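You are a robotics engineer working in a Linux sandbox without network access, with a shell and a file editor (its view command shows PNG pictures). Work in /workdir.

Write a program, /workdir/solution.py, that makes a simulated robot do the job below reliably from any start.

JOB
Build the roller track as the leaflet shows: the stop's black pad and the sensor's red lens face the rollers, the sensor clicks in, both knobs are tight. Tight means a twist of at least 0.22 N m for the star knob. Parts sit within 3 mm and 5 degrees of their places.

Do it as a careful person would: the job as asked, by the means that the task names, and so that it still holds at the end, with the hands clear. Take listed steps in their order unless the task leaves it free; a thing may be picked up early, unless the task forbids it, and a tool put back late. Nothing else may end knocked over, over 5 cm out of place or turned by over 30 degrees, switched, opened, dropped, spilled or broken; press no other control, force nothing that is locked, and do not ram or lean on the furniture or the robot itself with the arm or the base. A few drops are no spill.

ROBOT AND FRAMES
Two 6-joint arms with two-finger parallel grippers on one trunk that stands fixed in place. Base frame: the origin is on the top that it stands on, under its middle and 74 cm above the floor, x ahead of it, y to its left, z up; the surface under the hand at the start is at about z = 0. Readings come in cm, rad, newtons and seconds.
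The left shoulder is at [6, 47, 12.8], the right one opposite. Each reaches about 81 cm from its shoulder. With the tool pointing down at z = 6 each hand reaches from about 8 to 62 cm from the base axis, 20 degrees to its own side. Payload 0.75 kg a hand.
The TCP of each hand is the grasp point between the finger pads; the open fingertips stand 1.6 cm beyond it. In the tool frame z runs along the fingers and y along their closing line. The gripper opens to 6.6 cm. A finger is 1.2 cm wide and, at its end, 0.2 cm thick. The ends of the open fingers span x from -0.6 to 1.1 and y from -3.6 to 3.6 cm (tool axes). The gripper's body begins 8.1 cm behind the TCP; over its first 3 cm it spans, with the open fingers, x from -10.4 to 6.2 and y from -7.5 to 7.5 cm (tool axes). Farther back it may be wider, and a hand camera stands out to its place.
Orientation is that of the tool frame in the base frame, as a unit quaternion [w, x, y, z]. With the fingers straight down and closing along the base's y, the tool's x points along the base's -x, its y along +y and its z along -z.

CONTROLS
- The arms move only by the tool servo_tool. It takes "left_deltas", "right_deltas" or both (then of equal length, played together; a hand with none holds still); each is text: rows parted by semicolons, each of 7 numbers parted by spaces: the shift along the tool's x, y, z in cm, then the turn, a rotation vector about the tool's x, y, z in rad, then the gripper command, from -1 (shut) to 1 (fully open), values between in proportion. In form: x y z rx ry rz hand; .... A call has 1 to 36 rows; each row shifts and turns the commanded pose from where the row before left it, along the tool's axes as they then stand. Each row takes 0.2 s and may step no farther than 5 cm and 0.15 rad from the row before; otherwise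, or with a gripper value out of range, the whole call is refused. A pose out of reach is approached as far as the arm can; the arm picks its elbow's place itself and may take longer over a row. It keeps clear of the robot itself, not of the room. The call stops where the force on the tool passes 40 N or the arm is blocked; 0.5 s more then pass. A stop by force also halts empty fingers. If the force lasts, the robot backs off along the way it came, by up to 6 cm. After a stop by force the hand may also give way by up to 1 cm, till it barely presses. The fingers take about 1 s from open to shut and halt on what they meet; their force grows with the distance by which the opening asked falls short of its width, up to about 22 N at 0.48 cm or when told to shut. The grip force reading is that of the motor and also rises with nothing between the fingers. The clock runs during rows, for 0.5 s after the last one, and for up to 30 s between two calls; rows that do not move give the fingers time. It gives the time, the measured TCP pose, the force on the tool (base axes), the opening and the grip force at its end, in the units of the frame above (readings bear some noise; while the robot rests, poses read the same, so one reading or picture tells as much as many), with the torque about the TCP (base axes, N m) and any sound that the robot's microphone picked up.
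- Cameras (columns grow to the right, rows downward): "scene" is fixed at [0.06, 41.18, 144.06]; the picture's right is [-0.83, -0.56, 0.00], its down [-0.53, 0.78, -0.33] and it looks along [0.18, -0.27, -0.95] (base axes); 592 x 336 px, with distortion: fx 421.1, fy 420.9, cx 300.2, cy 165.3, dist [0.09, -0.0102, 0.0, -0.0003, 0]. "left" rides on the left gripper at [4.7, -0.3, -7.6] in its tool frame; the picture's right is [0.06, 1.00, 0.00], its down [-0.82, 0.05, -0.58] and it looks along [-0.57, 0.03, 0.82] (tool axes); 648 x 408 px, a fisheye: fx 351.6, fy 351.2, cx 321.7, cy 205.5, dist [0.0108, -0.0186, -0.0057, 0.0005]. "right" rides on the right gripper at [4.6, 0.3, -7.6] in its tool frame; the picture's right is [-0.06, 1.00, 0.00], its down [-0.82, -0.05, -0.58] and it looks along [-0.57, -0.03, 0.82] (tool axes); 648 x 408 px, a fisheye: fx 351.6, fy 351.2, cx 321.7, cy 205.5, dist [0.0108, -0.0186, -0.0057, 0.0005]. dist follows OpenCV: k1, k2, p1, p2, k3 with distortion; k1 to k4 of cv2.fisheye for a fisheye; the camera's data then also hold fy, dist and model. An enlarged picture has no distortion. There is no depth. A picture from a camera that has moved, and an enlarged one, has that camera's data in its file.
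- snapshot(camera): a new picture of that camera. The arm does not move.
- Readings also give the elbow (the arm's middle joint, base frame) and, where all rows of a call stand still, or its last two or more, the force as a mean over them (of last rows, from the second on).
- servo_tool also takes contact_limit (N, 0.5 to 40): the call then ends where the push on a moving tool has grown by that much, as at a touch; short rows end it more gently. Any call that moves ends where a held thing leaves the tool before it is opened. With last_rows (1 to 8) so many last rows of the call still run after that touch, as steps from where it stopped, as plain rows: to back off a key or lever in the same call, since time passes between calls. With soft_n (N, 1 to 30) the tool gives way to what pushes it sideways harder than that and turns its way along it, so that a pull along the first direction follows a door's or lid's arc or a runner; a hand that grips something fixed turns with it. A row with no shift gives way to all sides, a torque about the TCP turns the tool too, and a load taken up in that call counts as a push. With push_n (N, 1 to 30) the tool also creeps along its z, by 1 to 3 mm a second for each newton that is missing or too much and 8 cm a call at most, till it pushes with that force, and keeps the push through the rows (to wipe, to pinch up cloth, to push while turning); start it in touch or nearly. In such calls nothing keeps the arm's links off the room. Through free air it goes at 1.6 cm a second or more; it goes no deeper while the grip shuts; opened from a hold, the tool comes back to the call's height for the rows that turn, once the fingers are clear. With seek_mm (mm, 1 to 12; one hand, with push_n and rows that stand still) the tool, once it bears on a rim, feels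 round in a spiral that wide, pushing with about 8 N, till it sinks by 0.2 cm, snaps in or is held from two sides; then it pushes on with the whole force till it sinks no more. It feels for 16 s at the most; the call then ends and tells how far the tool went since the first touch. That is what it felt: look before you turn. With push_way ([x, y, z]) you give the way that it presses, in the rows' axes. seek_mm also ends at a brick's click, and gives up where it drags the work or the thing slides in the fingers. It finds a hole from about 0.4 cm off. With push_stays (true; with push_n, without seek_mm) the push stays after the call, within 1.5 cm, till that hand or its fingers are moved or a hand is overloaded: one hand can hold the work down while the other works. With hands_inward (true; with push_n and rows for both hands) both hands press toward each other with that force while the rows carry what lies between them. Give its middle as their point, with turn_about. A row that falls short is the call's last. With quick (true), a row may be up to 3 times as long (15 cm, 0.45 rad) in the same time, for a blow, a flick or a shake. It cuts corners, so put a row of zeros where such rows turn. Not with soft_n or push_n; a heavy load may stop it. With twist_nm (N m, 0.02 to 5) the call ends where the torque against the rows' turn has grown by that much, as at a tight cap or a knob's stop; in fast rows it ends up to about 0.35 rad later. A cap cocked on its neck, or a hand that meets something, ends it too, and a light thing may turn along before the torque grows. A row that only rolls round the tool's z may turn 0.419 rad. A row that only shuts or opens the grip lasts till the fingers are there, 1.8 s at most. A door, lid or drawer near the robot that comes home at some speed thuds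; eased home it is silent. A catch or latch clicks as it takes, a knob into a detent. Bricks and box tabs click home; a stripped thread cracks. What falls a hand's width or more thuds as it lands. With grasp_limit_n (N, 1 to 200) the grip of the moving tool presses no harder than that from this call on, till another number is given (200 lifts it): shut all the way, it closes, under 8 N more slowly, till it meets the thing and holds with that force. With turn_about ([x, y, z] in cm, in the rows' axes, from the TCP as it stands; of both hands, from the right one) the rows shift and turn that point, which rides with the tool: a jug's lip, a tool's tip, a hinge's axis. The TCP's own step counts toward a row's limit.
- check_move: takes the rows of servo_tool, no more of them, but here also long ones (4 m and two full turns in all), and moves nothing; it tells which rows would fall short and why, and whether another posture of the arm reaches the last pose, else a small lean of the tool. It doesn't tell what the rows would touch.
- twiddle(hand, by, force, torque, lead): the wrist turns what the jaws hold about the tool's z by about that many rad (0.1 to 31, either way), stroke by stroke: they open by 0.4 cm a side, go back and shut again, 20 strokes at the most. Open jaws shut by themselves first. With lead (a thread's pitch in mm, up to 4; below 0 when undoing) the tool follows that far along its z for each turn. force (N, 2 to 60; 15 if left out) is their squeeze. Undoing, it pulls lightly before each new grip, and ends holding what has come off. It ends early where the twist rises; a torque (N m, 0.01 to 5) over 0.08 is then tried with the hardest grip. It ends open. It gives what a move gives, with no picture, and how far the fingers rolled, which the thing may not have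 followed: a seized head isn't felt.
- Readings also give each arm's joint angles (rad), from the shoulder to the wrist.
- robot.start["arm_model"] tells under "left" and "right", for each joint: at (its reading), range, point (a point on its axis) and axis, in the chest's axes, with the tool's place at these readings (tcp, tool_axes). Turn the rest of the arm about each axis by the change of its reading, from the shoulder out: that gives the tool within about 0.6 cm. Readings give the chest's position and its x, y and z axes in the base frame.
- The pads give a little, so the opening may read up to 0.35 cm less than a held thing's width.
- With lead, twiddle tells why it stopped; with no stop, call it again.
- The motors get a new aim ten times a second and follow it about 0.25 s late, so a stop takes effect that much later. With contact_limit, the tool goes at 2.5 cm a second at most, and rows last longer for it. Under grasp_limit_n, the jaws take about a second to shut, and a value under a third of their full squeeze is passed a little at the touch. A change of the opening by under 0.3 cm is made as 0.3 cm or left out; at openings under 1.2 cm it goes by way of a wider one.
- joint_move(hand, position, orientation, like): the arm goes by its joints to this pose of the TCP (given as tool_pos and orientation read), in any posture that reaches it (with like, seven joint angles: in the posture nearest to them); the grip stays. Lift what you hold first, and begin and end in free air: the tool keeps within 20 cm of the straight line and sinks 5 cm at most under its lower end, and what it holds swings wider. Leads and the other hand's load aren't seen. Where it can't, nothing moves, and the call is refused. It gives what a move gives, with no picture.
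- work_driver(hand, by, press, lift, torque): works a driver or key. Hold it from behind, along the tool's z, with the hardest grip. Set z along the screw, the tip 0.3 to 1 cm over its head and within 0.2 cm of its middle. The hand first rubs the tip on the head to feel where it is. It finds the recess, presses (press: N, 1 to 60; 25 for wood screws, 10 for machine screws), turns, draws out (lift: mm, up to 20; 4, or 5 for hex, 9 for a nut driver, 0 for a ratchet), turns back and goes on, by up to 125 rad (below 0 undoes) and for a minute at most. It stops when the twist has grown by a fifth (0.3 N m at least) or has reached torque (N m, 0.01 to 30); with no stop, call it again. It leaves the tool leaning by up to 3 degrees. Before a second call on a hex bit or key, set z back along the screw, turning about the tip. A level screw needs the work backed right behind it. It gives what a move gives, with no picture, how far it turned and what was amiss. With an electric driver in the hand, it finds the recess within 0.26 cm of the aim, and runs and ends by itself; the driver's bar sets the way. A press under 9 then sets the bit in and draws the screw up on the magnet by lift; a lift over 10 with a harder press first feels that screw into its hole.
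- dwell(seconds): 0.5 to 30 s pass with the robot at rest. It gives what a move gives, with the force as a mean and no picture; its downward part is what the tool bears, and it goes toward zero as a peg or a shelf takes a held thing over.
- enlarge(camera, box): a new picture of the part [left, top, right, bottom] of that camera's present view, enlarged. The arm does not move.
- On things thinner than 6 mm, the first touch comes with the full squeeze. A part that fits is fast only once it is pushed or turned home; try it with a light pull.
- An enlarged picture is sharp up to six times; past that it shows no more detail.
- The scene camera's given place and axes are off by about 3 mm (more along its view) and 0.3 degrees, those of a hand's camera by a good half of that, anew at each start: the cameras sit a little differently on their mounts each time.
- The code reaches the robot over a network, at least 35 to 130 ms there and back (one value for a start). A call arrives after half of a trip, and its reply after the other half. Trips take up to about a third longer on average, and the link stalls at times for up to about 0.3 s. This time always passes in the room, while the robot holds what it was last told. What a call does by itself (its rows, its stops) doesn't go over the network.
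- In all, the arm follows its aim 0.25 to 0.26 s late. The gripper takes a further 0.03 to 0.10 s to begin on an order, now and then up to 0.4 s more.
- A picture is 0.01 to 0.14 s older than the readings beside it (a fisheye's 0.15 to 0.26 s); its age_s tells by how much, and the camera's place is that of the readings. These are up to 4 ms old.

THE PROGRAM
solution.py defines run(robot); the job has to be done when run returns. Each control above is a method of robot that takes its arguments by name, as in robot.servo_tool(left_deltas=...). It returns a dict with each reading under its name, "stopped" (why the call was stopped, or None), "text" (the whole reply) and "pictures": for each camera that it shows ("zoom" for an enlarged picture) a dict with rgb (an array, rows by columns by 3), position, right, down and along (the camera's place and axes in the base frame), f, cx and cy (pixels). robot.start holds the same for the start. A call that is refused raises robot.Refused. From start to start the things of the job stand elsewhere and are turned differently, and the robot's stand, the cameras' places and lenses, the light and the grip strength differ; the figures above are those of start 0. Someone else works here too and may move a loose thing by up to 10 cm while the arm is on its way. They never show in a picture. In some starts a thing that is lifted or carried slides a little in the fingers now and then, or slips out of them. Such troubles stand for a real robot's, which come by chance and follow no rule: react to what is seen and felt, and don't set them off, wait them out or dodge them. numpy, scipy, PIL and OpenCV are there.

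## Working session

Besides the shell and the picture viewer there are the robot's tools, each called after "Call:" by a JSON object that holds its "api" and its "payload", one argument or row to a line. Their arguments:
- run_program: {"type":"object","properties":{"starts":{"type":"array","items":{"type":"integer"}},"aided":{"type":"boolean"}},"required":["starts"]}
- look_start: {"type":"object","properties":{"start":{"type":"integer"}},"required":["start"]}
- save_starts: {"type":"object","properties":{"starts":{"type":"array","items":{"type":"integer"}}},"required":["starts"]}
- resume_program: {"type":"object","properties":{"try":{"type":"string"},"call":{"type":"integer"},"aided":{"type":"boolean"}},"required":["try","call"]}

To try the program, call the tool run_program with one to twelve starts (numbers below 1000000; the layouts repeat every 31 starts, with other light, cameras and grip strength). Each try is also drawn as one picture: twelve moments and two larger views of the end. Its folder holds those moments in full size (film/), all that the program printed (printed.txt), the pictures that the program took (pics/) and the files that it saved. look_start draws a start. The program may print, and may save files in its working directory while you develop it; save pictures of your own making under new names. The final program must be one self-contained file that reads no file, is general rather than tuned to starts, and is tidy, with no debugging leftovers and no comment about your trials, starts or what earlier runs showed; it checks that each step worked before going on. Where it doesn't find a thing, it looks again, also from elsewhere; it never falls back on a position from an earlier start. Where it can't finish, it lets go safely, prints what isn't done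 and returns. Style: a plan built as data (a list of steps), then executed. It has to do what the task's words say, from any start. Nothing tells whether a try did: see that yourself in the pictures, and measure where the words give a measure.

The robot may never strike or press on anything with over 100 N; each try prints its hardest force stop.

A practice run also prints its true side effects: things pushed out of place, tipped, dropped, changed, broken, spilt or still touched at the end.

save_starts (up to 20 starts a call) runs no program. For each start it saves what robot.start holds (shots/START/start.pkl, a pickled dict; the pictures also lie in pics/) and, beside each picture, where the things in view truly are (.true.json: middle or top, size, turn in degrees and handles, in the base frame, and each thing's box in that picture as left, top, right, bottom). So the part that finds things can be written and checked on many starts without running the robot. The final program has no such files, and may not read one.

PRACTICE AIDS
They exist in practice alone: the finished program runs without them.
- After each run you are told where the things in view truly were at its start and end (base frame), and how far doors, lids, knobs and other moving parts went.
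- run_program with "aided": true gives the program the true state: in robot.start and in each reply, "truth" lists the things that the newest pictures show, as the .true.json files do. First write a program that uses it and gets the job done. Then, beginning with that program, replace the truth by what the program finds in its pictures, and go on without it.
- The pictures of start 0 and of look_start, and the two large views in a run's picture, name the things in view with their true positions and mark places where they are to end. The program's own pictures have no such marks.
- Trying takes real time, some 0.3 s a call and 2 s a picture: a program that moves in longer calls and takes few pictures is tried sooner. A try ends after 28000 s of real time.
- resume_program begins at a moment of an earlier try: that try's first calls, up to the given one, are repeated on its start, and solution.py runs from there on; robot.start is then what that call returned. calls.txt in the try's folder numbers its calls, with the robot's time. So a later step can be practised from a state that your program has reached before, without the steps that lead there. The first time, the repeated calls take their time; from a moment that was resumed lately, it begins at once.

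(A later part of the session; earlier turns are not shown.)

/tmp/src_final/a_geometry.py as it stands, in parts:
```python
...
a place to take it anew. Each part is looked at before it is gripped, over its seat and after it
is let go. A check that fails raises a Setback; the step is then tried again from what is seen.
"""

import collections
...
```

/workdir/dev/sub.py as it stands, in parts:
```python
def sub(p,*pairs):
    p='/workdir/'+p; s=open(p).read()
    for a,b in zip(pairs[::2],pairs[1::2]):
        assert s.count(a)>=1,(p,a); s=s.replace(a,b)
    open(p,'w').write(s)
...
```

```bash
cd /workdir && cat src/f_cell.py
```

```text
# --------------------------------------------------------------------------------------
# The work cell: looking, finding things, and getting about
# --------------------------------------------------------------------------------------

KIT = [FRAME, CRADLE, CRADLE, *[BRAKE] * 2, *[STEEL] * 4, LEAFLET, BENCH, GUIDE, GUIDE, STOP, SENSOR, KNOB, KNOB]
ANYWHERE = (6, -72), (76, 72)
STRETCHES = {FRAME: ((10, -28), (52, 28)), LEAFLET: ((50, -30), (85, 30)), BENCH: ((62, -95), (100, -50))}
TARGETS = (32, 31), (50, 32), (52, 8), (32, 48), (14, 28), (30, 5), (18, 64)   # seen from a hand, they cover its side
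SHAKE = np.diag(np.r_[np.full(3, 0.02), np.full(3, 0.04 * DEG)] ** 2)      # of a camera, from picture to picture
SIGHT = rot_y(-22 * DEG) @ UP       # a line of sight of the hand's camera that the fingers leave free

HEIGHTS = (0, 1.5, 3, 4.5, 6)       # at which a fallen part is looked for

Sighting = collections.namedtuple("Sighting", "score shown match belief")
Guess = collections.namedtuple("Guess", "place covariance score shown met", defaults=(0, 0, 0))


class Cell:
    def __init__(self, robot):
        self.robot, self.belief, self.resting = robot, Belief(), True
        self.arms = [Arm(name, self.belief, self.call, robot.start) for name in SIDES]
        self.scene = Camera(self.belief, "scene", robot.start["pictures"]["scene"])
        self.things = [Thing(self.belief, kind) for kind in KIT]
        self.frame, self.sounds = self.things[0], ""

    def call(self, name, **arguments):
        try:
            reply = getattr(self.robot, name)(**arguments)
        except self.robot.Refused as refusal:
            raise Setback(f"{name} was refused: {refusal}") from refusal
        DEV.called(self, name, arguments, reply)  #D
        if "left_tool_pos" in reply:
            self.resting = name == "dwell"
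            self.sounds += "".join(line for line in reply["text"].splitlines() if line.startswith("heard"))
            for arm in self.arms:
                arm.update(reply)
        return reply

    def other(self, arm):
        return self.arms[1 - self.arms.index(arm)]

    def standing(self, without=()):
        """The things that have been found and are not in a hand."""
        return [t for t in self.things if t.found and t.base not in self.arms and t not in without]

    def missing(self):
        return [t for t in self.things if t.local is None]

    def obstacles(self, without=()):
        return [(TOP, pose()), (TRUNK, pose())] + [t.body for t in self.standing(without)]

    # Looking

    def picture(self, camera, around=None):
        """A new view from the camera; given points in the room, the part around them, enlarged."""
        if not self.resting:
            self.call("dwell", seconds=0.5)
        if around is None:
            return View(self.call("snapshot", camera=camera.name)["pictures"][camera.name], camera)
        size, pixels = camera.lens.size, camera.lens.project(around)
        half = np.clip(np.ptp(pixels, axis=0) / 2 + 12, size / 12, size / 2)
        middle = np.clip((pixels.max(0) + pixels.min(0)) / 2, half, size - half)
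        corners = [int(value) for value in np.r_[middle - half, middle + half]]
        return View(self.call("enlarge", camera=camera.name, box=corners)["pictures"]["zoom"], camera)

    def all_round(self, arm, thing):
        """Views of a thing that is near a hand: from that hand, from above and from the other hand."""
        around = np.vstack([self.outline([thing]), thing.centre + box((-4, 4), (-4, 4), (-2,))])
        return [self.picture(arm.camera)] + [self.picture(far, around) for far in (self.scene, self.other(arm).camera)]

    def blockers(self, camera, without=(), own_fingers=True):
        """All that may hide something from the camera."""
        bodies = [t.body for t in self.things if t.found and t not in without and t.kind is not BENCH]
        bodies += [(TRUNK, pose())] + [body for arm in self.arms if arm is not camera.base for body in arm.bodies()]
        return bodies + [(shape, camera.pose @ T) for shape, T in camera.riders if own_fingers]

    def in_sight(self, view, points, without=()):
        return view.shows(points) & ~hidden(points, view.camera.pose[:3, 3], self.blockers(view.camera, without))

    def fit(self, view, things):
        camera = view.camera
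        slopes = np.vstack([node.slopes() for node in [camera] + things])
        spread = slopes @ self.belief.covariance @ slopes.T
        spread[:6, :6] += SHAKE
        others = self.blockers(camera, things, own_fingers=False)
        return Fit(view, camera.pose, [t.body for t in things], spread, others, camera.riders), slopes

    def learn(self, views, things, guesses=3):
        """Corrects the belief by one view after another, leaving out the things that do not fit in each."""
        score, shown, met = 0, [], []
        for view in views:
            fit, slopes = self.fit(view, things)
            score += fit.solve(guesses).score
            shown, met = shown + [fit.shown], met + [fit.shown * fit.match]
            DEV.fitted(self, view.camera, things, fit, "w" * (guesses > 3))  #D
            seen = [t for t, match, length in zip(things, fit.match, fit.shown) if length > 5 and match >= 0.5]
            if 0 < len(seen) < (fit.shown > 5).sum():
                fit, slopes = self.fit(view, seen)
                fit.solve(8)
            if seen:
                self.belief.absorb(fit, slopes)
        return Sighting(score, np.sum(shown, axis=0), np.sum(met, axis=0) / np.sum(shown, axis=0), self.belief.save())

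    def measure(self, views, things, strays=()):
        """Learns from the things that the views show. Returns those, and those that are clearly gone.

        `strays` pairs things with how far they may have been moved; that is believed only where it
        fits all the views together clearly better.
        """
        before, best = self.belief.save(), self.learn(views, things)
        for thing, spread in strays:
            k = things.index(thing)
            for order in [views, views[::-1]][:len(views)]:
                if best.match[k] < 0.8 and best.shown[k] > 20:
                    self.belief.restore(before)
                    thing.loosen(spread)
                    wide = self.learn(order, things, 8)
                    DEV.log("stray?", thing.kind.name, "%.2f -> %.2f, %.1f -> %.1f" % (best.match[k], wide.match[k], best.score, wide.score))  #D
                    if (wide.match[k] > max(best.match[k] + 0.08, 0.65)
                            and wide.score > best.score + 10 + 0.06 * best.shown[k]):
                        DEV.log("STRAY", thing.kind.name, "%.2f -> %.2f, %.1f -> %.1f" % (best.match[k], wide.match[k], best.score, wide.score))  #D
                        best = wide
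        self.belief.restore(best.belief)
        return ([t for t, match, shown in zip(things, best.match, best.shown) if shown > 5 and match >= 0.5],
                [t for t, match, shown in zip(things, best.match, best.shown) if shown > 40 and match < 0.3])

    def sort_out(self, view, thing):
        """Settles which way round a thing lies, and returns the fit of that way."""
        fits = []
        for mix_up in [pose()] + thing.kind.mix_ups:
            fit, _ = self.fit(view, [thing])
            fit.start[1], fit.root = fit.start[1] @ mix_up, block_diag(np.eye(6), adjoint(inverse(mix_up))) @ fit.root
            fits.append((fit.solve(), mix_up))
        fit, mix_up = max(fits, key=lambda pair: pair[0].score)
        if len(fits) > 1: DEV.log("sort", thing.kind.name, ["%.1f/%.2f" % (f.score, f.match[0]) for f, _ in fits])  #D
        thing.turn(mix_up)
        return fit

    def track(self):
        """The frame, and those of the parts on it whose edges tell well where it is."""
        return [self.frame] + [t for t in self.things if t.fitted and t.kind in (STOP, GUIDE)]

    def outline(self, things):
        return np.vstack([apply(t.pose, t.kind.skin) for t in things])

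    # Finding

    def bench_colour(self, view):
        points = box(range(8, 70, 3), range(-60, 61, 3), (0,))
        points = points[self.in_sight(view, points)]
        return np.median(view.colours(view.project(points)), axis=0) if len(points) else np.full(3, 100.0)

    def roller_sort(self, view, roller):
        """Tells by its brightness which sort a roller is; None if too little of it shows."""
        core = apply(roller.pose, roller.kind.core)
        core = core[self.in_sight(view, core, [roller])]
        if len(core) < 10:
            return None
        shade = (np.median(view.colours(view.project(core))[:, 1]) + 10) / (self.bench_colour(view)[1] + 10)
        DEV.log("shade %.2f" % shade)  #D
        return STEEL if shade > 0.62 else BRAKE

    def tinted(self, fit, kind, bench):
        """Whether a fair part of a thing has its kind's colour, there where a fit has it."""
        camera, place = fit.poses
        colours = fit.view.colours(fit.view.pixels(apply(inverse(camera) @ place, kind.core)))
        DEV.log("tinted %.2f" % np.percentile(likeness(colours, bench, kind.tint), 85), kind.name)  #D
        return np.percentile(likeness(colours, bench, kind.tint), 85) > 0.3

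    def sweep(self, view, kind, stretch, rests, heights, count, least=0.38):
        """Yields promising poses of a thing of the kind, each with the doubt about it."""
        placings = [flat(0, 0, yaw * DEG, height) @ rest for rest in rests for height in heights for yaw in kind.yaws]
        fallen, degrees = len(heights) > 1, min(40 / kind.shape.radius, 12)
        known = [t.body for t in self.standing() if t.kind is kind and kind not in ROLLERS]
        for merit, place in Sweep(view, *stretch, self.blockers(view.camera), known).best(kind, placings, count):
            DEV.log("sweep", view.camera.name, kind.name, "%.2f" % merit, place[:3, 3])  #D
            if merit > (least if kind.tint else 0.2):
                yield place, on_bench(0.8, degrees) + fallen * np.r_[0, 0, 0.8, np.full(2, max(degrees, 6) * DEG), 0]

    def candidates(self, view, kind, stretch, fallen):
        """Yields places where a thing of the kind may be: a pose, the doubt about it, and the base it is given on."""
        if kind in ROLLERS:
            for cradle, bed in itertools.product([t for t in self.standing() if t.kind is CRADLE], CRADLE_BEDS):
                yield bed, np.r_[0.08, 0.3, 0.03, 0.003, 0, 0.008], cradle
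        if fallen or kind not in ROLLERS:
            ways = (kind.rests, HEIGHTS) if fallen else (kind.rests[:1], HEIGHTS[:1])
            stretch = stretch or STRETCHES.get(kind, ANYWHERE)
            for place, spread in self.sweep(view, kind, stretch, *ways, 4 + 2 * fallen):
                yield place, spread, None

    def is_free(self, thing, margin):
        """Whether a thing's middle lies outside everything else, but for the margin."""
        return distance(apply(thing.pose, thing.kind.core), self.obstacles([thing])).min() > -margin

    def is_likely(self, view, thing, eager):
        """Whether there is room for a thing where it is supposed to be, and enough of it would show in the view."""
        fellows = [thing.base] + [t for t in self.things if t.base is thing.base] if thing.base else [thing]
        shown = self.in_sight(view, self.outline(fellows[:1]), fellows).mean()
        return (self.is_free(thing, 0.5 * eager) and shown >= 0.55 - 0.2 * eager
                and (thing.kind not in ROLLERS or self.roller_sort(view, thing) is thing.kind))

    def confirm(self, view, thing, bench, eager):
        """Tells whether a view has a thing's edges and colour about where it is supposed to be, and learns from it."""
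        fit, solid = self.sort_out(view, thing), thing.kind.tint
        least = 0.62 if eager else 0.55 if thing.kind is KNOB else 0.72     # a knob merges with its shadow
        if (fit.match[0] < least or fit.shown[0] < 12
                or solid and not (fit.score > 6 and self.tinted(fit, thing.kind, bench))):
            DEV.fitted(self, view.camera, [thing], fit, "no")  #D
            return False
        return thing in self.measure([view], [thing])[0] and (eager or not solid or self.is_free(thing, 0.2))

    def seek(self, view, things, stretch=None, eager=False):
        """Looks in a view for things whose places are unknown, and makes sure of each in an enlarged picture.

        An eager look asks for less, and allows for parts that have fallen.
        """
        zoom, bench = None, self.bench_colour(view)
        for kind in dict.fromkeys(t.kind for t in things if not t.found):
            wanted = [t for t in things if t.kind is kind and not t.found]
            for place, spread, base in self.candidates(view, kind, stretch, eager and bool(kind.grasps)):
                thing = wanted[0]
                thing.put(place, spread, base)
                likely, outline = not kind.tint or self.is_likely(view, thing, eager), self.outline([base or thing])
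                if likely and kind.tint and not (zoom and zoom.shows(outline, 12).all()):
                    zoom = self.picture(view.camera, outline)
                if likely and self.confirm(zoom if kind.tint else view, thing, bench, eager):
                    wanted.remove(thing)
                else:
                    thing.lose()
                if not wanted:
                    break

    def vantages(self, targets):
        """Yields the scene camera, then in turns a hand's camera over a target and the scene camera again."""
        for arm in self.arms:
            self.park(arm)
        yield self.scene
        for x, y in targets:
            for arm in self.arms:
                self.park(self.other(arm))
                self.view_from(arm, np.array([x, y * arm.side, 0]), 44, pitch=-10)
                yield from (arm.camera, self.scene)

    def search(self, things, targets=TARGETS):
        """Looks from one place after another till the things are found; the second time round it asks for less."""
        for eager in (False, True):
            for camera in self.vantages(targets):
                sought = [t for t in things if not t.found]
                self.seek(self.picture(camera), sought, eager=eager)
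                for glimpsed in [t for t in sought if (eager or t.tries) and t.found and t.kind.grasps]:
                    self.look_around(glimpsed, glimpsed.centre)
                if all(t.found for t in things):
                    return
        DEV.log("NOT FOUND", [t.kind.name for t in things if not t.found])  #D

    # Getting about

    def clearance(self, arm, tools, gap, without=(), loaded=True, far=8.5):
        """How much room the arm, the hand and what it holds have at each of the poses."""
        tools, (points, radii) = np.array(tools), hand_balls(gap)
        if arm.held and loaded:
            points = np.vstack([points, apply(arm.held.local, arm.held.kind.skin)])
        radii = np.r_[radii, np.zeros(len(points) - len(radii)), np.full(6, 6.0)]
        bodies = self.obstacles(without) + (self.other(arm).bodies() if loaded else [])
        return (distance(np.hstack([apply(tools, points), arm.balls(tools)]), bodies, far) - radii).min(axis=1)

    def travel(self, arm, goal):
        """Takes the hand to a pose by the lowest way that keeps clear of everything."""
        if not np.isfinite(arm.strain(goal)):
            raise Setback(f"the {arm.name} hand cannot get there")
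        if not arm.aim_known:
            arm.take_aim()
        routes, limits = [], (LOWEST + arm.offsets, HIGHEST + arm.offsets)
        for height, stretch in ((0, 0), (8, 59), (12, 59), (16, 58), (20, 56), (12, 53), (24, 52), (24, 45), (30, 50)):
            vias = [arm.within_reach(raised(T, max(height - T[2, 3], 0)), stretch) for T in (arm.pose, goal) if height]
            vias = [forward(arm.side, np.clip(arm.joints(T), *limits)) for T in vias]
            stations = [arm.pose] + [T @ nudge(arm.bend) for T in vias] + [goal]
            legs = [arm.leg(a, b) for a, b in zip(stations, stations[1:]) if np.abs(a - b).max() > 1e-3 or b is goal]
            tools = np.array([forward(arm.side, q) for q in np.vstack(legs)]) @ nudge(arm.bend)
            room, tips = self.clearance(arm, tools, arm.opening or arm.gap), apply(tools, box((-8, 8), (0,), (0,)))
            gone = np.r_[0, np.cumsum(np.linalg.norm(np.diff(tips, axis=0), axis=2).max(axis=1))]
            needed = np.minimum(np.minimum(room[0] + 0.2 * gone, room[-1] + 0.2 * (gone[-1] - gone)) - 0.15, 2)
            least = np.minimum(np.minimum(room[0] + 0.02 * gone, room[-1] + 0.02 * (gone[-1] - gone)) - 0.15, 0.5)
            routes.append(((room - least).min() >= 0, (room - needed).min(), legs))
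            if routes[-1][1] >= 0:
                break
        passable, _, legs = max(routes, key=lambda route: route[:2])
        DEV.log("travel", arm.name, goal[:3, 3], "routes", np.array([r[1] for r in routes]), "%.2f %.2f" % (room[0], room[-1]))  #D
        if not passable:
            raise Setback(f"the {arm.name} hand has no clear way")
        arm.swing(legs)

    def hover(self, arm, tool, back=0.0, up=0.0):
        """Takes the hand about so far back from a pose and so far above it. Tells whether there was room."""
        for share in (1, 0.8, 1.3, 0.6, 1.7, 0.4, 0.2):
            goal = arm.within_reach(raised(tool @ pose((0, 0, -back * share)), up * share))
            if np.isfinite(arm.strain(goal)) and self.clearance(arm, [goal], arm.opening or arm.gap)[0] > 0.4:
                self.travel(arm, goal)
                return True
        return False

    def view_from(self, arm, target, away, yaw=0, pitch=0):
        """Brings the hand's camera about so far from a point, facing it, and tells whether there was room.

        Its yaw counts from straight outward.
        """
        outward = np.arctan2(*(target - shoulder(arm.side))[1::-1])
        choices = np.array(list(itertools.product(range(-120, 121, 20), range(-20, 41, 10), (1, 0.8, 1.25))))
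        tools = []
        for aside, tilt, scale in choices:
            R = rot_z(outward + aside * DEG) @ rot_y(-tilt * DEG) @ DOWN
            tools.append(pose(target - R @ (away * scale * SIGHT + arm.camera.local[:3, 3]), R))
        costs = 0.2 * arm.strain(np.array(tools)) + (((choices - (yaw, pitch, 1)) / (40, 15, 0.15)) ** 2).sum(1)
        for k in np.argsort(costs)[:min(np.isfinite(costs).sum(), 60)]:
            if self.clearance(arm, [tools[k]], WIDE)[0] > 2:
                self.travel(arm, tools[k])
                return True
        return False

    def park(self, arm):
        """Takes the hand out of the way, with its camera facing the middle of the bench."""
        place = pose((33, 45 * arm.side, 22), rot_z(-arm.side * 92 * DEG) @ rot_y(-10 * DEG) @ DOWN)
        if np.abs(arm.joints(place) - arm.q).max() > 0.15:
            self.travel(arm, place)

    def find_frame(self):
        if not self.frame.found:
            self.search([self.frame], ((30, 0), (26, 6), (34, -6)))
        if not self.frame.found:
            raise Setback("the frame is not to be seen", tries=3)

    def survey(self):
        """Finds the frame, learns the arms' errors by looking at it from several sides, and finds the rest."""
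        self.find_frame()
        for arm in self.arms:
            for away, yaw, pitch in ((38, 0, -10), (28, 70, 0), (28, -70, 0), (24, 0, 10)):
                self.view_from(arm, self.frame.centre, away, yaw, pitch)
                view = self.picture(arm.camera)
                if yaw > 0:
                    self.sort_out(view, self.frame)
                self.measure([view], [self.frame])
            self.park(arm)
        self.measure([self.picture(self.scene, self.outline([self.frame]))], [self.frame])
        self.search(self.missing())

    def miss(self, thing):
        """Notes that a thing is no longer where it was."""
        for lost in [t for t in self.things if t.found and t.base is thing and thing is not self.frame] + [thing]:
            lost.last, lost.turned = lost.centre, 0.0
            lost.lose()

    def weigh(self, view, thing, guess):
        """A guess at a thing's pose, corrected by one more view."""
        thing.put(guess.place, np.zeros(6))
        self.belief.fade(thing.span, 1, guess.covariance)
        fit = self.fit(view, [thing])[0].solve()
        thing.lose()
        return Guess(fit.poses[1], fit.covariance[6:, 6:], guess.score + fit.score,
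                     guess.shown + fit.shown[0], guess.met + fit.shown[0] * fit.match[0])

    def guess(self, view, thing, place, spread):
        """Guesses at a thing's pose: one for each way round that it may lie at a place."""
        for mix_up in [pose()] + thing.kind.mix_ups:
            thing.put(place @ mix_up, spread)
            yield self.weigh(view, thing, Guess(thing.pose, self.belief.covariance[thing.span, thing.span].copy()))

    def examine(self, arm, thing):
        """Settles how a part lies that has been glimpsed, by weighing all that it could be from three sides."""
        kind, glimpse, centre, guesses, views = thing.kind, thing.pose, thing.centre, [], 0
        around = np.vstack([self.outline([thing]), centre + box(*[(-3, 3)] * 3)])
        stretch = centre[:2] - 4, centre[:2] + 4
        thing.lose()
        for yaw, pitch in ((0, -10), (70, 20), (-70, 20), (0, 35), (120, 10), (-120, 10)):
            if views == 3 or not self.view_from(arm, centre, 20 + kind.shape.radius, yaw, pitch):
                continue
            view = self.picture(arm.camera, around)
            if self.in_sight(view, apply(glimpse, kind.skin)).mean() < 0.4:
                continue
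            places = [] if guesses else [(glimpse, on_bench(0.3, 2))] + [
                found for rest in kind.rests for found in self.sweep(view, kind, stretch, [rest], HEIGHTS, 1)]
            guesses = [self.weigh(view, thing, guess) for guess in guesses]
            guesses += [guess for found in places for guess in self.guess(view, thing, *found)]
            guesses, views = sorted(guesses, key=lambda guess: -guess.score)[:12], views + 1
            DEV.guessed(self, view, thing, guesses)  #D
        for guess in guesses if views > 1 else ():
            if guess.met > 0.65 * guess.shown and self.believe(thing, guess.place):
                return

    def believe(self, thing, place):
        """Takes a part to lie at a place, if it touches something there and is not inside it. Tells whether it does."""
        kind, others = thing.kind, self.obstacles()
        room, inner = (distance(apply(place, points), others).min() for points in (kind.shape.at, kind.core))
        if not -0.6 < room < 0.8 or inner < -0.3:
            return False
        thing.put(place, on_bench(0.3, 2) + np.r_[0, 0, 0.2, 0.015, 0.015, 0])
        thing.fallen = [max(kind.rests, key=lambda rest: rest[2, :3] @ place[2, :3])]
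        level = thing.level(thing.fallen[0])
        alone = distance(apply(level, kind.shape.at), others[1:]).min() > 0
        if (np.abs(apply(level, kind.skin) - self.outline([thing])).max() < (0.75 if alone else 0.45)
                and level[2, :3] @ place[2, :3] > np.cos(5 * DEG)):
            thing.put(level, on_bench(0.3, 2))
        return True

    def look_around(self, thing, place):
        """Looks for a thing near a place, from one side after another; even a good likeness is worth examining."""
        kind, stretch = thing.kind, (place[:2] - 18, place[:2] + 18)
        for arm in sorted(self.arms, key=lambda a: np.linalg.norm(shoulder(a.side) - place)):
            self.park(self.other(arm))
            arm.set_opening(0 if arm.held else WIDE)
            for away, yaw, pitch in ((32, 0, -10), (26, 70, 10), (26, -70, 10)):
                if not thing.found and self.view_from(arm, place * (1, 1, 0), away, yaw, pitch):
                    view = self.picture(arm.camera)
                    self.seek(view, [thing], stretch, eager=True)
                    if kind.grasps and not thing.found:
                        for likeliest in self.sweep(view, kind, stretch, kind.rests, HEIGHTS, 1, 0.62):
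                            thing.put(*likeliest)
                if thing.found and kind.grasps:
                    self.examine(arm, thing)
                if thing.found:
                    return

    def look_for_lost(self):
        """Looks for what has got lost: first near where it was last, then everywhere."""
        for thing in [t for t in self.things if t.last is not None]:
            self.look_around(thing, thing.last)
            if not thing.found:
                self.search([thing])
            thing.last = None
```

```bash
cd /workdir && cat src/e_arm.py && cat src/g_planner.py; ls runs | tail -12; cat dev/seg.sh
```

```text
# --------------------------------------------------------------------------------------
# The arms
# --------------------------------------------------------------------------------------

SIDES = {"left": 1, "right": -1}
LOWEST = np.array([-1.2, -0.6, 0.3, -2.0, 0.3, -2.9])       # the joints' range that is used
HIGHEST = np.array([1.75, 1.19, 2.75, 2.0, 2.12, 2.9])
STRETCH = 60.25                                             # from the shoulder to the wrist, at most
BEND = np.r_[np.full(3, 0.06), np.full(3, 0.12 * DEG)]      # what the joints' offsets leave unexplained
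STIFFNESS = 100.0 * np.array([80, 330, 200, 33, 100, 8])    # of the joints, in N cm for each rad
DOWN = np.diag([-1.0, 1.0, -1.0])


def shoulder(side):
    return np.array([6, 47 * side, 12.8])


def links(side, q):
    """The poses of the upper arm, the forearm and the tool."""
    upper = pose(shoulder(side), rot_z(-side * q[0]) @ rot_y(q[1]))
    fore = upper @ pose((6, 0, 30), rot_y(q[2]))
    hand = fore @ pose((0, 0, 30), rot_z(-side * q[3]) @ rot_y(q[4]) @ rot_z(-side * q[5]))
    return upper, fore, hand @ pose((0, 0, 20))


def forward(side, q):
    return links(side, q)[2]


def jacobian(side, q):
    T = forward(side, q)
    return np.array([difference(T, forward(side, q + d)) * 1e4 for d in np.eye(6) * 1e-4]).T


def wrist(side, T):
    """Where the wrist is, seen from the shoulder, for one or many poses of the tool."""
    return T[..., :3, 3] - 20 * T[..., :3, 2] - shoulder(side)


def joints(side, T):
    """The joint angles for one or many poses of the tool; out of reach, the elbow is straight."""
    w, upper, kink = wrist(side, T), np.hypot(6, 30), np.arctan2(6, 30)
    bend = np.arccos(np.clip(((w ** 2).sum(-1) - upper ** 2 - 900) / (60 * upper), -1, 1))
    swing = np.arctan2(w[..., 1], w[..., 0])
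    lean = (np.arctan2(np.hypot(w[..., 0], w[..., 1]), w[..., 2])
            - np.arctan2(30 * np.sin(bend), upper + 30 * np.cos(bend)) - kink)
    (s, c), (sp, cp) = ((np.sin(a), np.cos(a)) for a in (swing, lean + bend + kink))
    to_forearm = np.stack([c * cp, s * cp, -sp, -s, c, 0 * c, c * sp, s * sp, cp], -1).reshape(T.shape[:-2] + (3, 3))
    M = to_forearm @ T[..., :3, :3]
    return np.stack([-side * swing, lean, bend + kink, -side * np.arctan2(M[..., 1, 2], M[..., 0, 2]),
                     np.arccos(np.clip(M[..., 2, 2], -1, 1)), -side * np.arctan2(M[..., 2, 1], -M[..., 2, 0])], -1)


def text(rows):
    return ";".join(" ".join(f"{value:.5f}" for value in row) for row in rows)


class Arm:
    """An arm with its hand and camera. Poses and joint angles are true ones unless called read."""

    found = True

    def __init__(self, name, belief, call, start):
        self.name, self.side, self.belief, self.call = name, SIDES[name], belief, call
        self.offsets, self.bend = np.zeros(6), np.zeros(6)
        self.offset_span = belief.add(self, "offsets", np.array([1.8, 0.9, 0.9, 3.2, 3.2, 3.2]) * DEG)
        self.bend_span = belief.add(self, "bend", BEND)
        # A joint comes to rest short of its command by its sag, and by its friction in the way it moved.
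        self.sag = np.array([0.04, -0.57, 0.2, 0.07, -0.15, -0.22]) * DEG
        self.friction = np.array([0.3, 0.83, 0.25, 0.17, 0.15, 0.37]) * DEG
        self.read, self.held, self.grasp, self.opening = None, None, None, WIDE
        self.update(start)
        self.aim, self.aim_known = self.read, False
        self.camera = Camera(belief, name, start["pictures"][name], self)

    def update(self, reply):
        """Takes in new readings."""
        q = np.delete(reply[self.name + "_joint angles"], 2)
        miss = np.array(reply[self.name + "_tool_pos"]) - forward(self.side, q)[:3, 3]
        q += np.linalg.pinv(forward(self.side, q)[:3, :3] @ jacobian(self.side, q)[:3], 0.05) @ miss
        if self.read is not None:
            keep = np.exp(-np.linalg.norm(q - self.read) / 1.5)
            self.belief.fade(self.bend_span, keep, np.diag((1 - keep ** 2) * BEND ** 2))
            self.bend = self.bend * keep
        self.read, self.gap = q, reply[self.name + "_finger_gap"]
        self.force, self.torque = (np.array(reply[self.name + key]) for key in ("_wrist_force", "_ft_torque"))

    # What follows from the readings

    @property
    def q(self):
        return self.read + self.offsets

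    @property
    def pose(self):
        return forward(self.side, self.q) @ nudge(self.bend)

    def slopes(self):
        return jacobian(self.side, self.q) @ self.belief.rows(self.offset_span) + self.belief.rows(self.bend_span)

    def joints(self, tools):
        return joints(self.side, tools @ inverse(nudge(self.bend)))

    def bodies(self):
        upper, fore, tool = links(self.side, self.q)
        return ([(LINK, upper), (LINK, upper @ pose((5, 0, 0))), (LINK, fore), (HAND, tool)]
                + [(shape, tool @ T) for shape, T in fingers(self.gap)])

    def balls(self, tools):
        """The middles of balls that cover the elbow and the forearm, for many poses of the tool."""
        q = self.joints(tools)
        out = np.c_[np.cos(q[:, 0]), -self.side * np.sin(q[:, 0]), np.zeros(len(q))]
        s, c = np.sin(q[:, 1:2]), np.cos(q[:, 1:2])
        back, elbow = ((29 * s + x * c) * out + (29 * c - x * s) * UP for x in (0, 6))
        forearm = [elbow + share * (wrist(self.side, tools) - elbow) for share in (0, 0.2, 0.4, 0.6, 0.8)]
        return shoulder(self.side) + np.stack([back] + forearm, 1)

    def strain(self, tools):
        """How awkward poses of the tool are; infinite where the arm does not get there."""
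        q, stretch = self.joints(tools), np.linalg.norm(wrist(self.side, tools), axis=-1)
        read, tilt = q - self.offsets, np.arccos(np.clip(-tools[..., 2, 2], -1, 1))
        excesses = [tilt / 0.35, (stretch - 56.5) / 2, -q[..., 1] / 0.2, np.abs(q[..., 3]) / 0.7,
                    (read[..., 4] - 1.9) / 0.15, (0.7 - read[..., 4]) / 0.15, (np.abs(read[..., 5]) - 2.2) / 0.4]
        cost = (np.maximum(excesses, 0) ** 2).sum(axis=0)
        return np.where((read > LOWEST).all(-1) & (read < HIGHEST).all(-1) & (stretch < STRETCH), cost, np.inf)

    def within_reach(self, tool, stretch=STRETCH - 0.2):
        """The pose, drawn level toward the shoulder as far as the arm needs it."""
        w = wrist(self.side, tool)
        excess = np.hypot(*w[:2]) - np.sqrt(max(stretch ** 2 - w[2] ** 2, 100))
        return shifted(tool, -max(excess, 0) * unit(w * [1, 1, 0]))

    # Moving

    def servo(self, rows, **options):
        reply = self.call("servo_tool", **{self.name + "_deltas": text(rows)}, **options)
        reply["cut short"] = reply["stopped"] or "out of reach" in reply["text"] and "out of reach"
        if reply["cut short"] or "push_n" in options:
            # After a stop, or a motion that the robot steered by itself, the command can only be guessed.
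            self.aim, self.aim_known = self.read + self.sag, False
        return reply

    def command(self, aims, **options):
        """Commands one set of read joint angles after another: in one row each, where that is not too long."""
        rows = []
        for a, b in zip([self.aim] + aims, aims):
            lengths = np.linalg.norm(difference(forward(self.side, a), forward(self.side, b)).reshape(2, 3), axis=1)
            count = int((lengths / (4.5, 0.145 if np.abs(b - a)[:5].max() > 1e-9 else 0.4)).max()) + 1
            rows += list(np.linspace(a, b, count + 1)[1:])
        for start in range(0, len(rows), 36):
            tools = [forward(self.side, q) for q in [self.aim] + rows[start:start + 36]]
            reply = self.servo([np.r_[difference(A, B), self.grip] for A, B in zip(tools, tools[1:])], **options)
            if reply["cut short"]:
                break
            self.aim = rows[start:start + 36][-1]
        return reply

    def feel_for_hole(self, force, width):
        """Pushes straight down and feels round in a spiral so many mm wide."""
        way = (-self.pose[2, :3]).round(4).tolist()
        self.servo([np.r_[np.zeros(6), self.grip]] * 2, push_n=force, push_way=way, seek_mm=width)

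    def bear_down(self, force, aside):
        """Adds about so much to the fingertips' push and shifts them aside.

        The joints' give is allowed for, so that the push goes straight down.
        """
        push, J = -force * self.pose[2, :3], jacobian(self.side, self.read)
        step = J.T @ np.r_[push, np.cross((0, 0, TIP), push)] / STIFFNESS
        step += np.linalg.solve(J, np.r_[aside @ self.pose[:3, :3], 0, 0, 0])
        return self.command([self.aim + share * step for share in (0.5, 1, 1)])

    def take_aim(self):
        """Gives the arm its present pose as a command, so that what it aims at is known again."""
        tool = forward(self.side, self.read)
        self.aim, self.aim_known = self.read, True
        with contextlib.suppress(Setback):
            self.call("joint_move", hand=self.name, position=tool[:3, 3].tolist(),
                      orientation=np.roll(Rotation.from_matrix(tool[:3, :3]).as_quat(), 1).tolist(),
                      like=np.insert(self.read, 2, 0).tolist())

    @property
    def grip(self):
        return 2 * self.opening / WIDE - 1

    def set_opening(self, opening):
        if opening != self.opening:
            self.opening = opening
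            self.servo([np.r_[np.zeros(6), self.grip]] * 2)

    def follow(self, path, free=True, **options):
        """Moves through joint angles, with the commands ahead of them by each joint's lag.

        In free air, what the joints then lack refines their lags, and a stop is a setback.
        """
        DEV.slip(self, path, free)  #D
        slack, last, way, run, aims = self.aim - self.read, self.read, np.zeros(6), np.zeros(6), []
        for q in np.array(path) - self.offsets:
            step = q - last
            run, way = np.where(step * way > 0, run, 0) + np.abs(step), np.where(step != 0, np.sign(step), way)
            slack = slack + np.minimum(np.abs(step) / (0.04 * DEG), 1) * (self.sag + way * self.friction - slack)
            aims.append(q + slack)
            last = q
        reply = self.command(aims, **options)
        DEV.moved(self, last, way, run, free, reply)  #D
        if self.held and self.gap < 0.5:
            raise Setback(f"the {self.held.kind.name} has slipped out")
        if free and reply["cut short"]:
            raise Setback(f"the {self.name} arm was stopped: {reply['cut short']}")
        if free and self.aim_known:
            lack = np.clip(last - self.read, -0.6 * DEG, 0.6 * DEG) * (run > 0.1 * DEG)
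            self.sag = self.sag + 0.45 * lack
            self.friction = np.maximum(self.friction + 0.12 * way * lack, 0)
        return reply

    def leg(self, start, goal):
        """Joint angles from one pose to another: along a straight line if that is short, else by the joints."""
        way, a, b = difference(start, goal), self.joints(start), self.joints(goal)
        shares = np.linspace(0, 1, int(np.abs((b - a) * (40, 40, 30, 15, 15, 10)).max()) + 5)
        if np.linalg.norm(way[:3]) < 20 and np.abs(b - a)[3:].max() < 0.6:
            return self.joints(np.array([start @ nudge(way * share) for share in shares]))
        return a + np.outer(shares, b - a)

    def swing(self, legs):
        """Moves along the legs, gently off and on in each."""
        path = []
        for leg in legs:
            tools = [forward(self.side, q) for q in leg]
            steps = np.array([difference(A, B) for A, B in zip(tools, tools[1:])]).reshape(-1, 2, 3)
            gone = np.r_[0, np.cumsum((np.linalg.norm(steps, axis=2) / (3.2, 0.11)).max(axis=1) + 1e-6)]
            pieces = int(1.5 * gone[-1] / 32) + 1
            for k in range(pieces):
                marks = gone[-1] * (k + eased(int(1.5 * gone[-1] / pieces) + 3)) / pieces
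                if len(path) + len(marks) > 36:
                    self.follow(path)
                    path = []
                path += list(np.array([np.interp(marks, gone, angles) for angles in leg.T]).T)
        self.follow(path)

    def line(self, tool, step=0.8, free=True):
        """Moves straight, by about `step` a row."""
        start = self.pose
        way = difference(start, tool)
        count = min(int(max(np.linalg.norm(way[:3]) / step, np.linalg.norm(way[3:]) / 0.04)) + 2, 36)
        return self.follow([self.joints(start @ nudge(way * share)) for share in eased(count)], free)

    def roll(self, angle, step=0.14, **options):
        """Turns the hand about its axis, and returns how far it got; whatever push there is stays."""
        start, angles = self.q, np.linspace(0, angle, int(abs(angle) / step) + 2)[1:]
        self.follow(start - np.outer(angles, np.eye(6)[5] * self.side), free=False, **options)
        return self.side * (start - self.q)[5]

    def settle(self, tool, points, tolerance, tries=6):
        """Corrects the pose till the points, given in the tool's axes, are where they belong."""
        def miss(T):
            return np.linalg.norm((apply(T, points) - apply(tool, points)) * (1, 1, 0.4), axis=1).max()

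        choices = np.array(list(itertools.product((0, 1), repeat=6)))[1:]
        for _ in range(tries):
            if miss(self.pose) < tolerance:
                break
            lack = self.joints(tool) - self.q
            targets = self.q + choices * lack
            merits = [miss(forward(self.side, q) @ nudge(self.bend)) for q in targets] + 0.012 * choices.sum(1)
            target = targets[merits.argmin()]
            self.follow(list(np.linspace(self.q, target, int(np.abs(target - self.q).sum() / 0.08) + 2)[1:]) + [target])
        DEV.log("settled %.2f" % miss(self.pose))  #D


def eased(count):
    shares = np.arange(1, count + 1) / count
    return shares ** 2 * (3 - 2 * shares)


# --------------------------------------------------------------------------------------
# Choosing the hand, the grasp, and where to set a part down if it has to be taken anew
# --------------------------------------------------------------------------------------

SLACK = 1.5         # how much wider than a part the fingers open around it
REGRASP = 9.0       # the cost of setting a part down and taking it again
SLIDE = 3.8         # how far the frame may be slid, in all


class Transfer:
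    """One carry of a part: by which arm, in which grasp, from what opening, and to which pose (None for its seat).

    Where that pose is in the air, `then` is the carry by which the other arm takes over.
    """

    def __init__(self, arm, grasp, slack, spot, then=None):
        self.arm, self.grasp, self.spot, self.then = arm, grasp, spot, then
        self.opening = min(grasp.width + slack, WIDE)


def free_places(bodies, apart):
    """Points on the bench, so far apart, that have room around them."""
    places, chosen = box(np.arange(11, 62, 1.0), np.arange(-48, 49, 1.0), (0.6,)), []
    room = distance(places, bodies)
    while room.max() > 3.2:
        chosen.append(places[room.argmax()] * (1, 1, 0))
        room[np.linalg.norm(places - chosen[-1], axis=1) < apart] = 0
    return chosen


def free_spots(cell, thing):
    """Poses in which the thing could rest on the bench, and a cost for how cramped each is."""
    kind, others = thing.kind, cell.obstacles([thing])[1:] + [(BENCH_FRONT, pose())]
    chosen = free_places(others, 4 if kind.shape.radius < 5 else 2)
    spots = np.array([shifted(kind.stands + all_ways(thing.fallen, 30), place) for place in chosen]).reshape(-1, 4, 4)
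    room = distance(apply(spots, kind.skin[:16 if kind.shape.radius < 5 else 50]), others, 5).min(axis=1)
    return spots[room > 1.5], 6 / room[room > 1.5]


def plan_transfer(cell, thing, seat):
    """The first carry of the cheapest chain of carries that brings the thing to its seat, if there is one."""
    kind, holder = thing.kind, thing.base if thing.base in cell.arms else None
    goals = np.array([cell.frame.pose @ seat.pose @ twin for twin in kind.twins])
    options = [(arm, grasp) for arm in cell.arms for grasp in kind.grasps]
    if holder:
        options.append((holder, Grasp(inverse(thing.local), holder.gap, 0, holder.grasp.askew)))

    def cheapest(spots, cramped, most, slack=SLACK, least=0.08):
        places = np.concatenate([[thing.pose], goals, spots])
        is_goal = (np.arange(len(places)) > 0) & (np.arange(len(places)) <= len(goals))
        lifts = np.where(is_goal, seat.way[0][2, 3] + 0.2, 2.5)[:, None] * UP
        steepest, costs = np.where(is_goal, seat.lean, 60 * DEG), np.full((len(places), len(options)), np.inf)
        for k, (arm, grasp) in enumerate(options):
            fit = (-places[:, 2, :3] @ grasp.pose[:3, 2] > np.cos(steepest)) & ~(is_goal & grasp.askew)
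            tools, tried = places[fit] @ grasp.pose, [g for a, g in thing.failed if a is arm]
            costs[fit, k] = np.maximum(arm.strain(tools), arm.strain(shifted(tools, lifts[fit]))) + grasp.cost
            costs[0, k] += 5 * sum(np.abs(g.pose - grasp.pose)[:3, :3].max() < 0.45 for g in tried)
        if holder:
            costs[0] = np.inf
            costs[0, -1] = 0
        stay = np.r_[np.inf, np.full(len(goals), np.inf), REGRASP + cramped]
        unchecked = np.isfinite(costs)
        unchecked[0] &= not holder
        while True:
            values = [np.where(is_goal, 0, np.inf)]
            onward = [(costs + values[0][:, None]).min(axis=0)]
            for _ in range(3 if len(spots) else 0):
                values.append(np.where(is_goal, 0, stay + (costs + onward[-1]).min(axis=1)))
                onward.append((costs + values[-1][:, None]).min(axis=0))
            if not (costs[0] + onward[-1]).min() < most:
                return None
            chain, at = [], 0
            while not is_goal[at]:
                k = (costs[at] + onward.pop()).argmin()
                chain += [(at, k), ((costs[:, k] + values.pop()).argmin(), k)]
                at = chain[-1][0]
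            for k in {k for at, k in chain if unchecked[at, k]}:
                (arm, grasp), index = options[k], np.flatnonzero(unchecked[:, k])
                for back in (0, 2.5):
                    tools = places[index] @ grasp.pose @ pose((0, 0, -back))
                    room = cell.clearance(arm, tools, grasp.width + slack, [thing], loaded=False, far=6.5)
                    clear = room > np.where((index == 0) | (grasp not in kind.grasps), least, 0.08)
                    costs[index[~clear], k], index = np.inf, index[clear]
                unchecked[:, k] = False
            if all(np.isfinite(costs[link]) for link in chain):
                at, k = chain[1]
                DEV.log("plan", kind.name, [(options[k][0].name, int(k), "%.0f" % costs[at, k], places[at][:2, 3].round().tolist()) for at, k in chain])  #D
                return Transfer(*options[k], slack, None if is_goal[at] else places[at])

    direct = cheapest(np.zeros((0, 4, 4)), np.zeros(0), REGRASP)
    if direct:
        return direct
    # Where the part lies cramped, the fingers open less and may brush its neighbours.
    spots = free_spots(cell, thing)
    return cheapest(*spots, np.inf) or cheapest(*spots, np.inf, 0.6, 0) or cheapest(*spots, np.inf, 0.6, -0.3)


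def plan_handover(cell, thing):
    """The carry that holds a part, which has fallen over, half upright for the other hand to take, if there is one."""
    upright = [g for g in thing.kind.grasps if g.cost == 0 and g.pose[2, 2] < -0.999]
    best, transfer = np.inf, None
    for arm, grasp, slack in itertools.product(cell.arms, thing.kind.passes, (SLACK, 0.6)):
        tools = np.array([thing.pose @ grasp.pose @ pose((0, 0, -back)) for back in (0, 2.5)])
        room = cell.clearance(arm, tools, min(grasp.width + slack, WIDE), [thing], loaded=False).min()
        first = arm.strain(tools).max() + 5 / slack + 5 * thing.failed.count((arm, grasp)) if room > 0 else np.inf
        half_up = pose(rotation=turn(unit(np.cross(grasp.pose[:3, 2], -UP)) * np.pi / 4))
        spots = shifted(all_ways([half_up], 15), (30, 0, 16))
        for second in upright:
            costs = first + arm.strain(spots @ grasp.pose) + cell.other(arm).strain(spots @ second.pose)
            if costs.min() < best:
                best, then = costs.min(), Transfer(cell.other(arm), second, SLACK, None)
                transfer = Transfer(arm, grasp, slack, spots[costs.argmin()], then)
    return transfer


def plan_slide(cell, arm, tool):
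    """The grasp and the shift that slide the frame so that the arm gets well to a pose over it, if there are any."""
    frame, shifts = cell.frame, box(np.arange(-4, 4.1, 0.5), np.arange(-4, 4.1, 0.5), (0,))
    others = cell.obstacles([t for t in cell.things if frame in (t, t.base)])[1:]
    room = distance(cell.outline([frame]) + shifts[:, None], others).min(axis=1)
    lengths, stretch = (np.linalg.norm(v, axis=1) for v in (shifts, wrist(arm.side, tool) + shifts))
    costs = lengths + 3 * np.maximum(stretch - 58, 0) + 2 * np.maximum(2 - room, 0)
    shift = shifts[np.where((lengths == 0) | (lengths < SLIDE - frame.slid) & (room > 0.8), costs, np.inf).argmin()]
    holds = np.array([frame.pose @ grasp.pose for grasp in SIDE_HOLDS])
    costs = np.maximum(arm.strain(holds), arm.strain(holds @ pose((0, 0, -3))))
    costs += np.linalg.norm(holds[:, :3, 3] - tool[:3, 3], axis=1) / 2
    costs[cell.clearance(arm, holds, SIDE_HOLDS[0].width + SLACK, loaded=False) < 0.08] = np.inf
    return (SIDE_HOLDS[costs.argmin()], shift) if np.linalg.norm(shift) > 0.6 and costs.min() < np.inf else None


def way_down(cell, arm):
    """A pose of the tool, leaning as it does now, that has what it holds just over a free part of the bench."""
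    thing, others = arm.held, cell.obstacles()[1:] + [(BENCH_FRONT, pose())]
    points = np.vstack([apply(thing.local, thing.kind.shape.corners), hand_balls(arm.gap + SLACK)[0]])
    level = shifted(arm.pose, -thing.centre)
    level = raised(level, 0.15 - apply(level, points)[:, 2].min())
    tools = np.concatenate([shifted(all_ways([level], 30), place) for place in free_places(others, 3)])
    room = distance(apply(tools @ thing.local, thing.kind.skin[:30]), others, 5).min(axis=1)
    costs = np.where(room > 1, arm.strain(tools) + 20 / np.maximum(room, 1), np.inf)
    for k in np.argsort(costs)[:min(np.isfinite(costs).sum(), 300)]:
        if cell.clearance(arm, [raised(tools[k], 1.2)], arm.gap + SLACK)[0] > 0.08:
            return tools[k]
    raise Setback(f"there is no place to set down the {thing.kind.name}")
044_start22
044_start23
045_start162
045_start23
045_start54
045_start85
046_start53
046_start54
046_start55
046_start57
046_start84
046_start85
# seg.sh RUN from to [width] [maxlines]
awk -F'|' -v a=$2 -v b=$3 '$1>=a && $1<=b' /workdir/runs/$1/dev.log | grep -v "travel\|None stops so far\|sweep\|   guess\|sort \|tinted\|stray?" | cut -c1-${4:-170} | head -${5:-40}
```

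```bash
cd /workdir && grep -n "cannot get there" -A12 runs/046_start85/dev.log | cut -c1-170 | head -50; echo ----; bash dev/seg.sh 046_start85 355 376 170 30
```

```text
628:374|718 SETBACK the right hand cannot get there
629-374|718 ==== STEP sensor clicked in 2
630-374|718 stretch 59.34
631-374|718 stretch 48.18
632-374|718 plan sensor [('right', 72, '5', [49.0, -33.0]), ('right', 72, '0', [38.0, -40.0]), ('right', 68, '4', [38.0, -40.0]), ('right', 68, '7', [51.0, -37.0]), ('rig
633-375|724 travel right [ 50.86 -31.37  12.94] routes [0.5] 2.50 2.50
634-379|736 sort sensor ['28.9/0.85', '17.8/0.63', '22.8/0.75', '19.6/0.66']
635-379|736 fit#194  right  x0.2 sensor m0.85 n65 d0.06/0.1 
636-380|738 travel right [ 50.92 -31.35   4.74] routes [0.15] 2.50 1.89
637-383|741 fit#195  right  x0.8 sensor m0.88 n104 d0.07/0.1 
638-383|741 settled 0.20
639-384|742 settled 0.09
640-386|744 fit#196  right  x1.0 sensor m0.90 n132 d0.05/0.1 
--
694:436|846 SETBACK the right hand cannot get there
695-436|846 ==== STEP sensor clicked in 3
696-436|846 stretch 59.28
697-436|846 stretch 48.06
698-436|846 plan sensor [('right', 85, '8', [51.0, -37.0]), ('right', 85, '8', [24.0, -50.0]), ('right', 68, '5', [24.0, -50.0]), ('right', 68, '7', [51.0, -37.0]), ('rig
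699-437|852 travel right [ 54.34 -40.85  11.04] routes [0.5] 2.50 2.50
700-440|856 sort sensor ['24.8/0.88', '19.5/0.67', '31.6/0.93', '20.1/0.71']
701-440|856 fit#221  right  x0.6 sensor m0.93 n60 d0.20/0.3 
702-440|856 plan sensor [('right', 63, '0', [51.0, -37.0]), ('right', 63, '1', [49.0, -7.0])]
703-440|856 travel right [ 50.15 -35.94  15.29] routes [0.5] 2.50 2.50
704-444|869 sort sensor ['34.1/0.96', '21.4/0.85', '24.6/0.84', '20.9/0.81']
705-444|869 fit#222  right  x0.5 sensor m0.96 n61 d0.20/0.3 
706-445|872 travel right [ 50.6  -36.48   7.17] routes [0.15] 2.50 1.51
----
355|650 fit#187  right  x1.0 sensor m0.00 n105 d0.02/0.1  ; cradle m0.61 n204 d0.08/0.1 
355|650 fit#188 w right  x3.3 sensor m0.08 n77 d4.51/10.1  ; cradle m0.61 n204 d0.08/0.1 
355|650 SETBACK the sensor is not where it was
355|650 ==== STEP sensor clicked in 1
360|656 fit#189  right z x0.7 sensor m0.92 n273 d0.45/5.7 
363|665 fit#190 guess right z x0.1 sensor m0.93 n266 d0.01/0.0 
366|691 fit#191 guess right z x2.1 sensor m0.47 n263 d0.14/0.1 
370|704 fit#192 guess right z x1.0 sensor m0.16 n221 d0.08/0.0 
370|704 stretch 59.35
370|704 stretch 48.18
370|704 plan sensor [('right', 73, '3', [49.0, -33.0]), ('right', 73, '0', [50.0, -35.0]), ('right', 69, '5', [50.0, -35.0]), ('right', 69, '6', [40.0, -48.0]), ('right',
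373|716 fit#193  right  x0.2 sensor m0.90 n64 d0.10/0.2 
374|718 SETBACK the right hand cannot get there
374|718 ==== STEP sensor clicked in 2
374|718 stretch 59.34
374|718 stretch 48.18
374|718 plan sensor [('right', 72, '5', [49.0, -33.0]), ('right', 72, '0', [38.0, -40.0]), ('right', 68, '4', [38.0, -40.0]), ('right', 68, '7', [51.0, -37.0]), ('right',
```

```bash
cd /workdir && bash dev/seg.sh 046_start54 425 445 190 30
```

```text
426|715 plan guide rail [('right', 156, '0', [54.0, -8.0]), ('right', 156, '3', [46.0, 6.0])]
431|720 fit#207  right  x0.7 guide rail m0.98 n150 d0.11/0.1  ; frame m0.51 n8 d0.05/0.0  ; end stop m0.80 n48 d0.05/0.0 
431|720 fit#208  scene z x0.8 guide rail m0.98 n150 d0.02/0.5  ; frame m0.97 n203 d0.01/0.0  ; end stop m0.92 n133 d0.01/0.0 
431|720 fit#209  left z x1.3 guide rail m0.92 n312 d0.06/0.1  ; frame m0.65 n283 d0.05/0.0  ; end stop m0.70 n116 d0.05/0.0 
431|720 fit#210 w right  x0.6 guide rail m0.98 n150 d0.11/0.1  ; frame m0.75 n59 d0.59/0.1  ; end stop m0.60 n63 d0.55/0.1 
431|720 fit#211 w scene z x1.1 guide rail m0.98 n150 d0.02/0.5  ; frame m0.54 n184 d0.04/0.1  ; end stop m0.93 n133 d0.06/0.1 
431|720 fit#212 w left z x1.4 guide rail m0.92 n312 d0.06/0.2  ; frame m0.23 n204 d0.06/0.1  ; end stop m0.64 n116 d0.06/0.0 
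431|720 fit#213 w left z x1.2 guide rail m0.92 n313 d0.25/0.3  ; frame m0.65 n281 d0.02/0.0  ; end stop m0.70 n116 d0.03/0.0 
431|720 fit#214 w scene z x1.1 guide rail m0.98 n149 d0.11/0.1  ; frame m0.97 n202 d0.06/0.0  ; end stop m0.92 n134 d0.06/0.0 
431|720 fit#215 w right  x1.0 guide rail m0.98 n150 d0.07/0.0  ; frame m0.52 n8 d0.07/0.0  ; end stop m0.81 n47 d0.07/0.0 
431|720 inhand [4.11 0.01 3.45] [176.94  -0.16  31.27] sd [0.03 0.02 0.04 0.25 0.12 0.12]
438|733 settled 0.40
439|735 gate 1.60 [ 0.12  0.05  0.75 -0.36 -0.58  0.4 ] [-4.1 -4.7 -1.3]
439|735 CAUGHT
440|753   >> servo_tool {'push_n': 8, 'push_way': [-0.3536, -0.0048, 0.9354], 'seek_mm': 4} None the right tool went since the first touch: [-0.05, -0.18, -0.42]
440|753 sought [ 0.36 -0.08  2.09 -1.76 -3.78  0.85] [-7.2 -9.4  6.6]
440|753 SETBACK the guide rail does not go in
440|753 ==== STEP guide rail 1 on its pins 1
444|760 stretch 59.41
444|760 stretch 48.22
444|760 plan guide rail [('right', 156, '0', [46.0, 5.0]), ('right', 156, '4', [46.0, 6.0])]
```

```bash
cd /workdir && python3 - <<'E'
exec(open('dev/sub.py').read())
sub('src/a_geometry.py', """is let go. A check that fails raises a Setback; the step is then tried again from what is seen.
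""", """is let go. A check that fails raises a Setback; the step is then tried again from what is seen.
If a stud of the loose frame is hardly within reach, the frame is first slid a little nearer.
""")
E
python3 dev/build.py --final && grep -c "" solution.py && grep -n "DEV\|#D\|#F\|hooks\|open(" solution.py; awk 'length>120' solution.py | wc -l; python3 -c "import solution; print('ok')"; cp solution.py /tmp/solution_final2.py; rm -rf /tmp/src_final2; cp -r src /tmp/src_final2
```

```text
2339 lines
2339
0
ok
```

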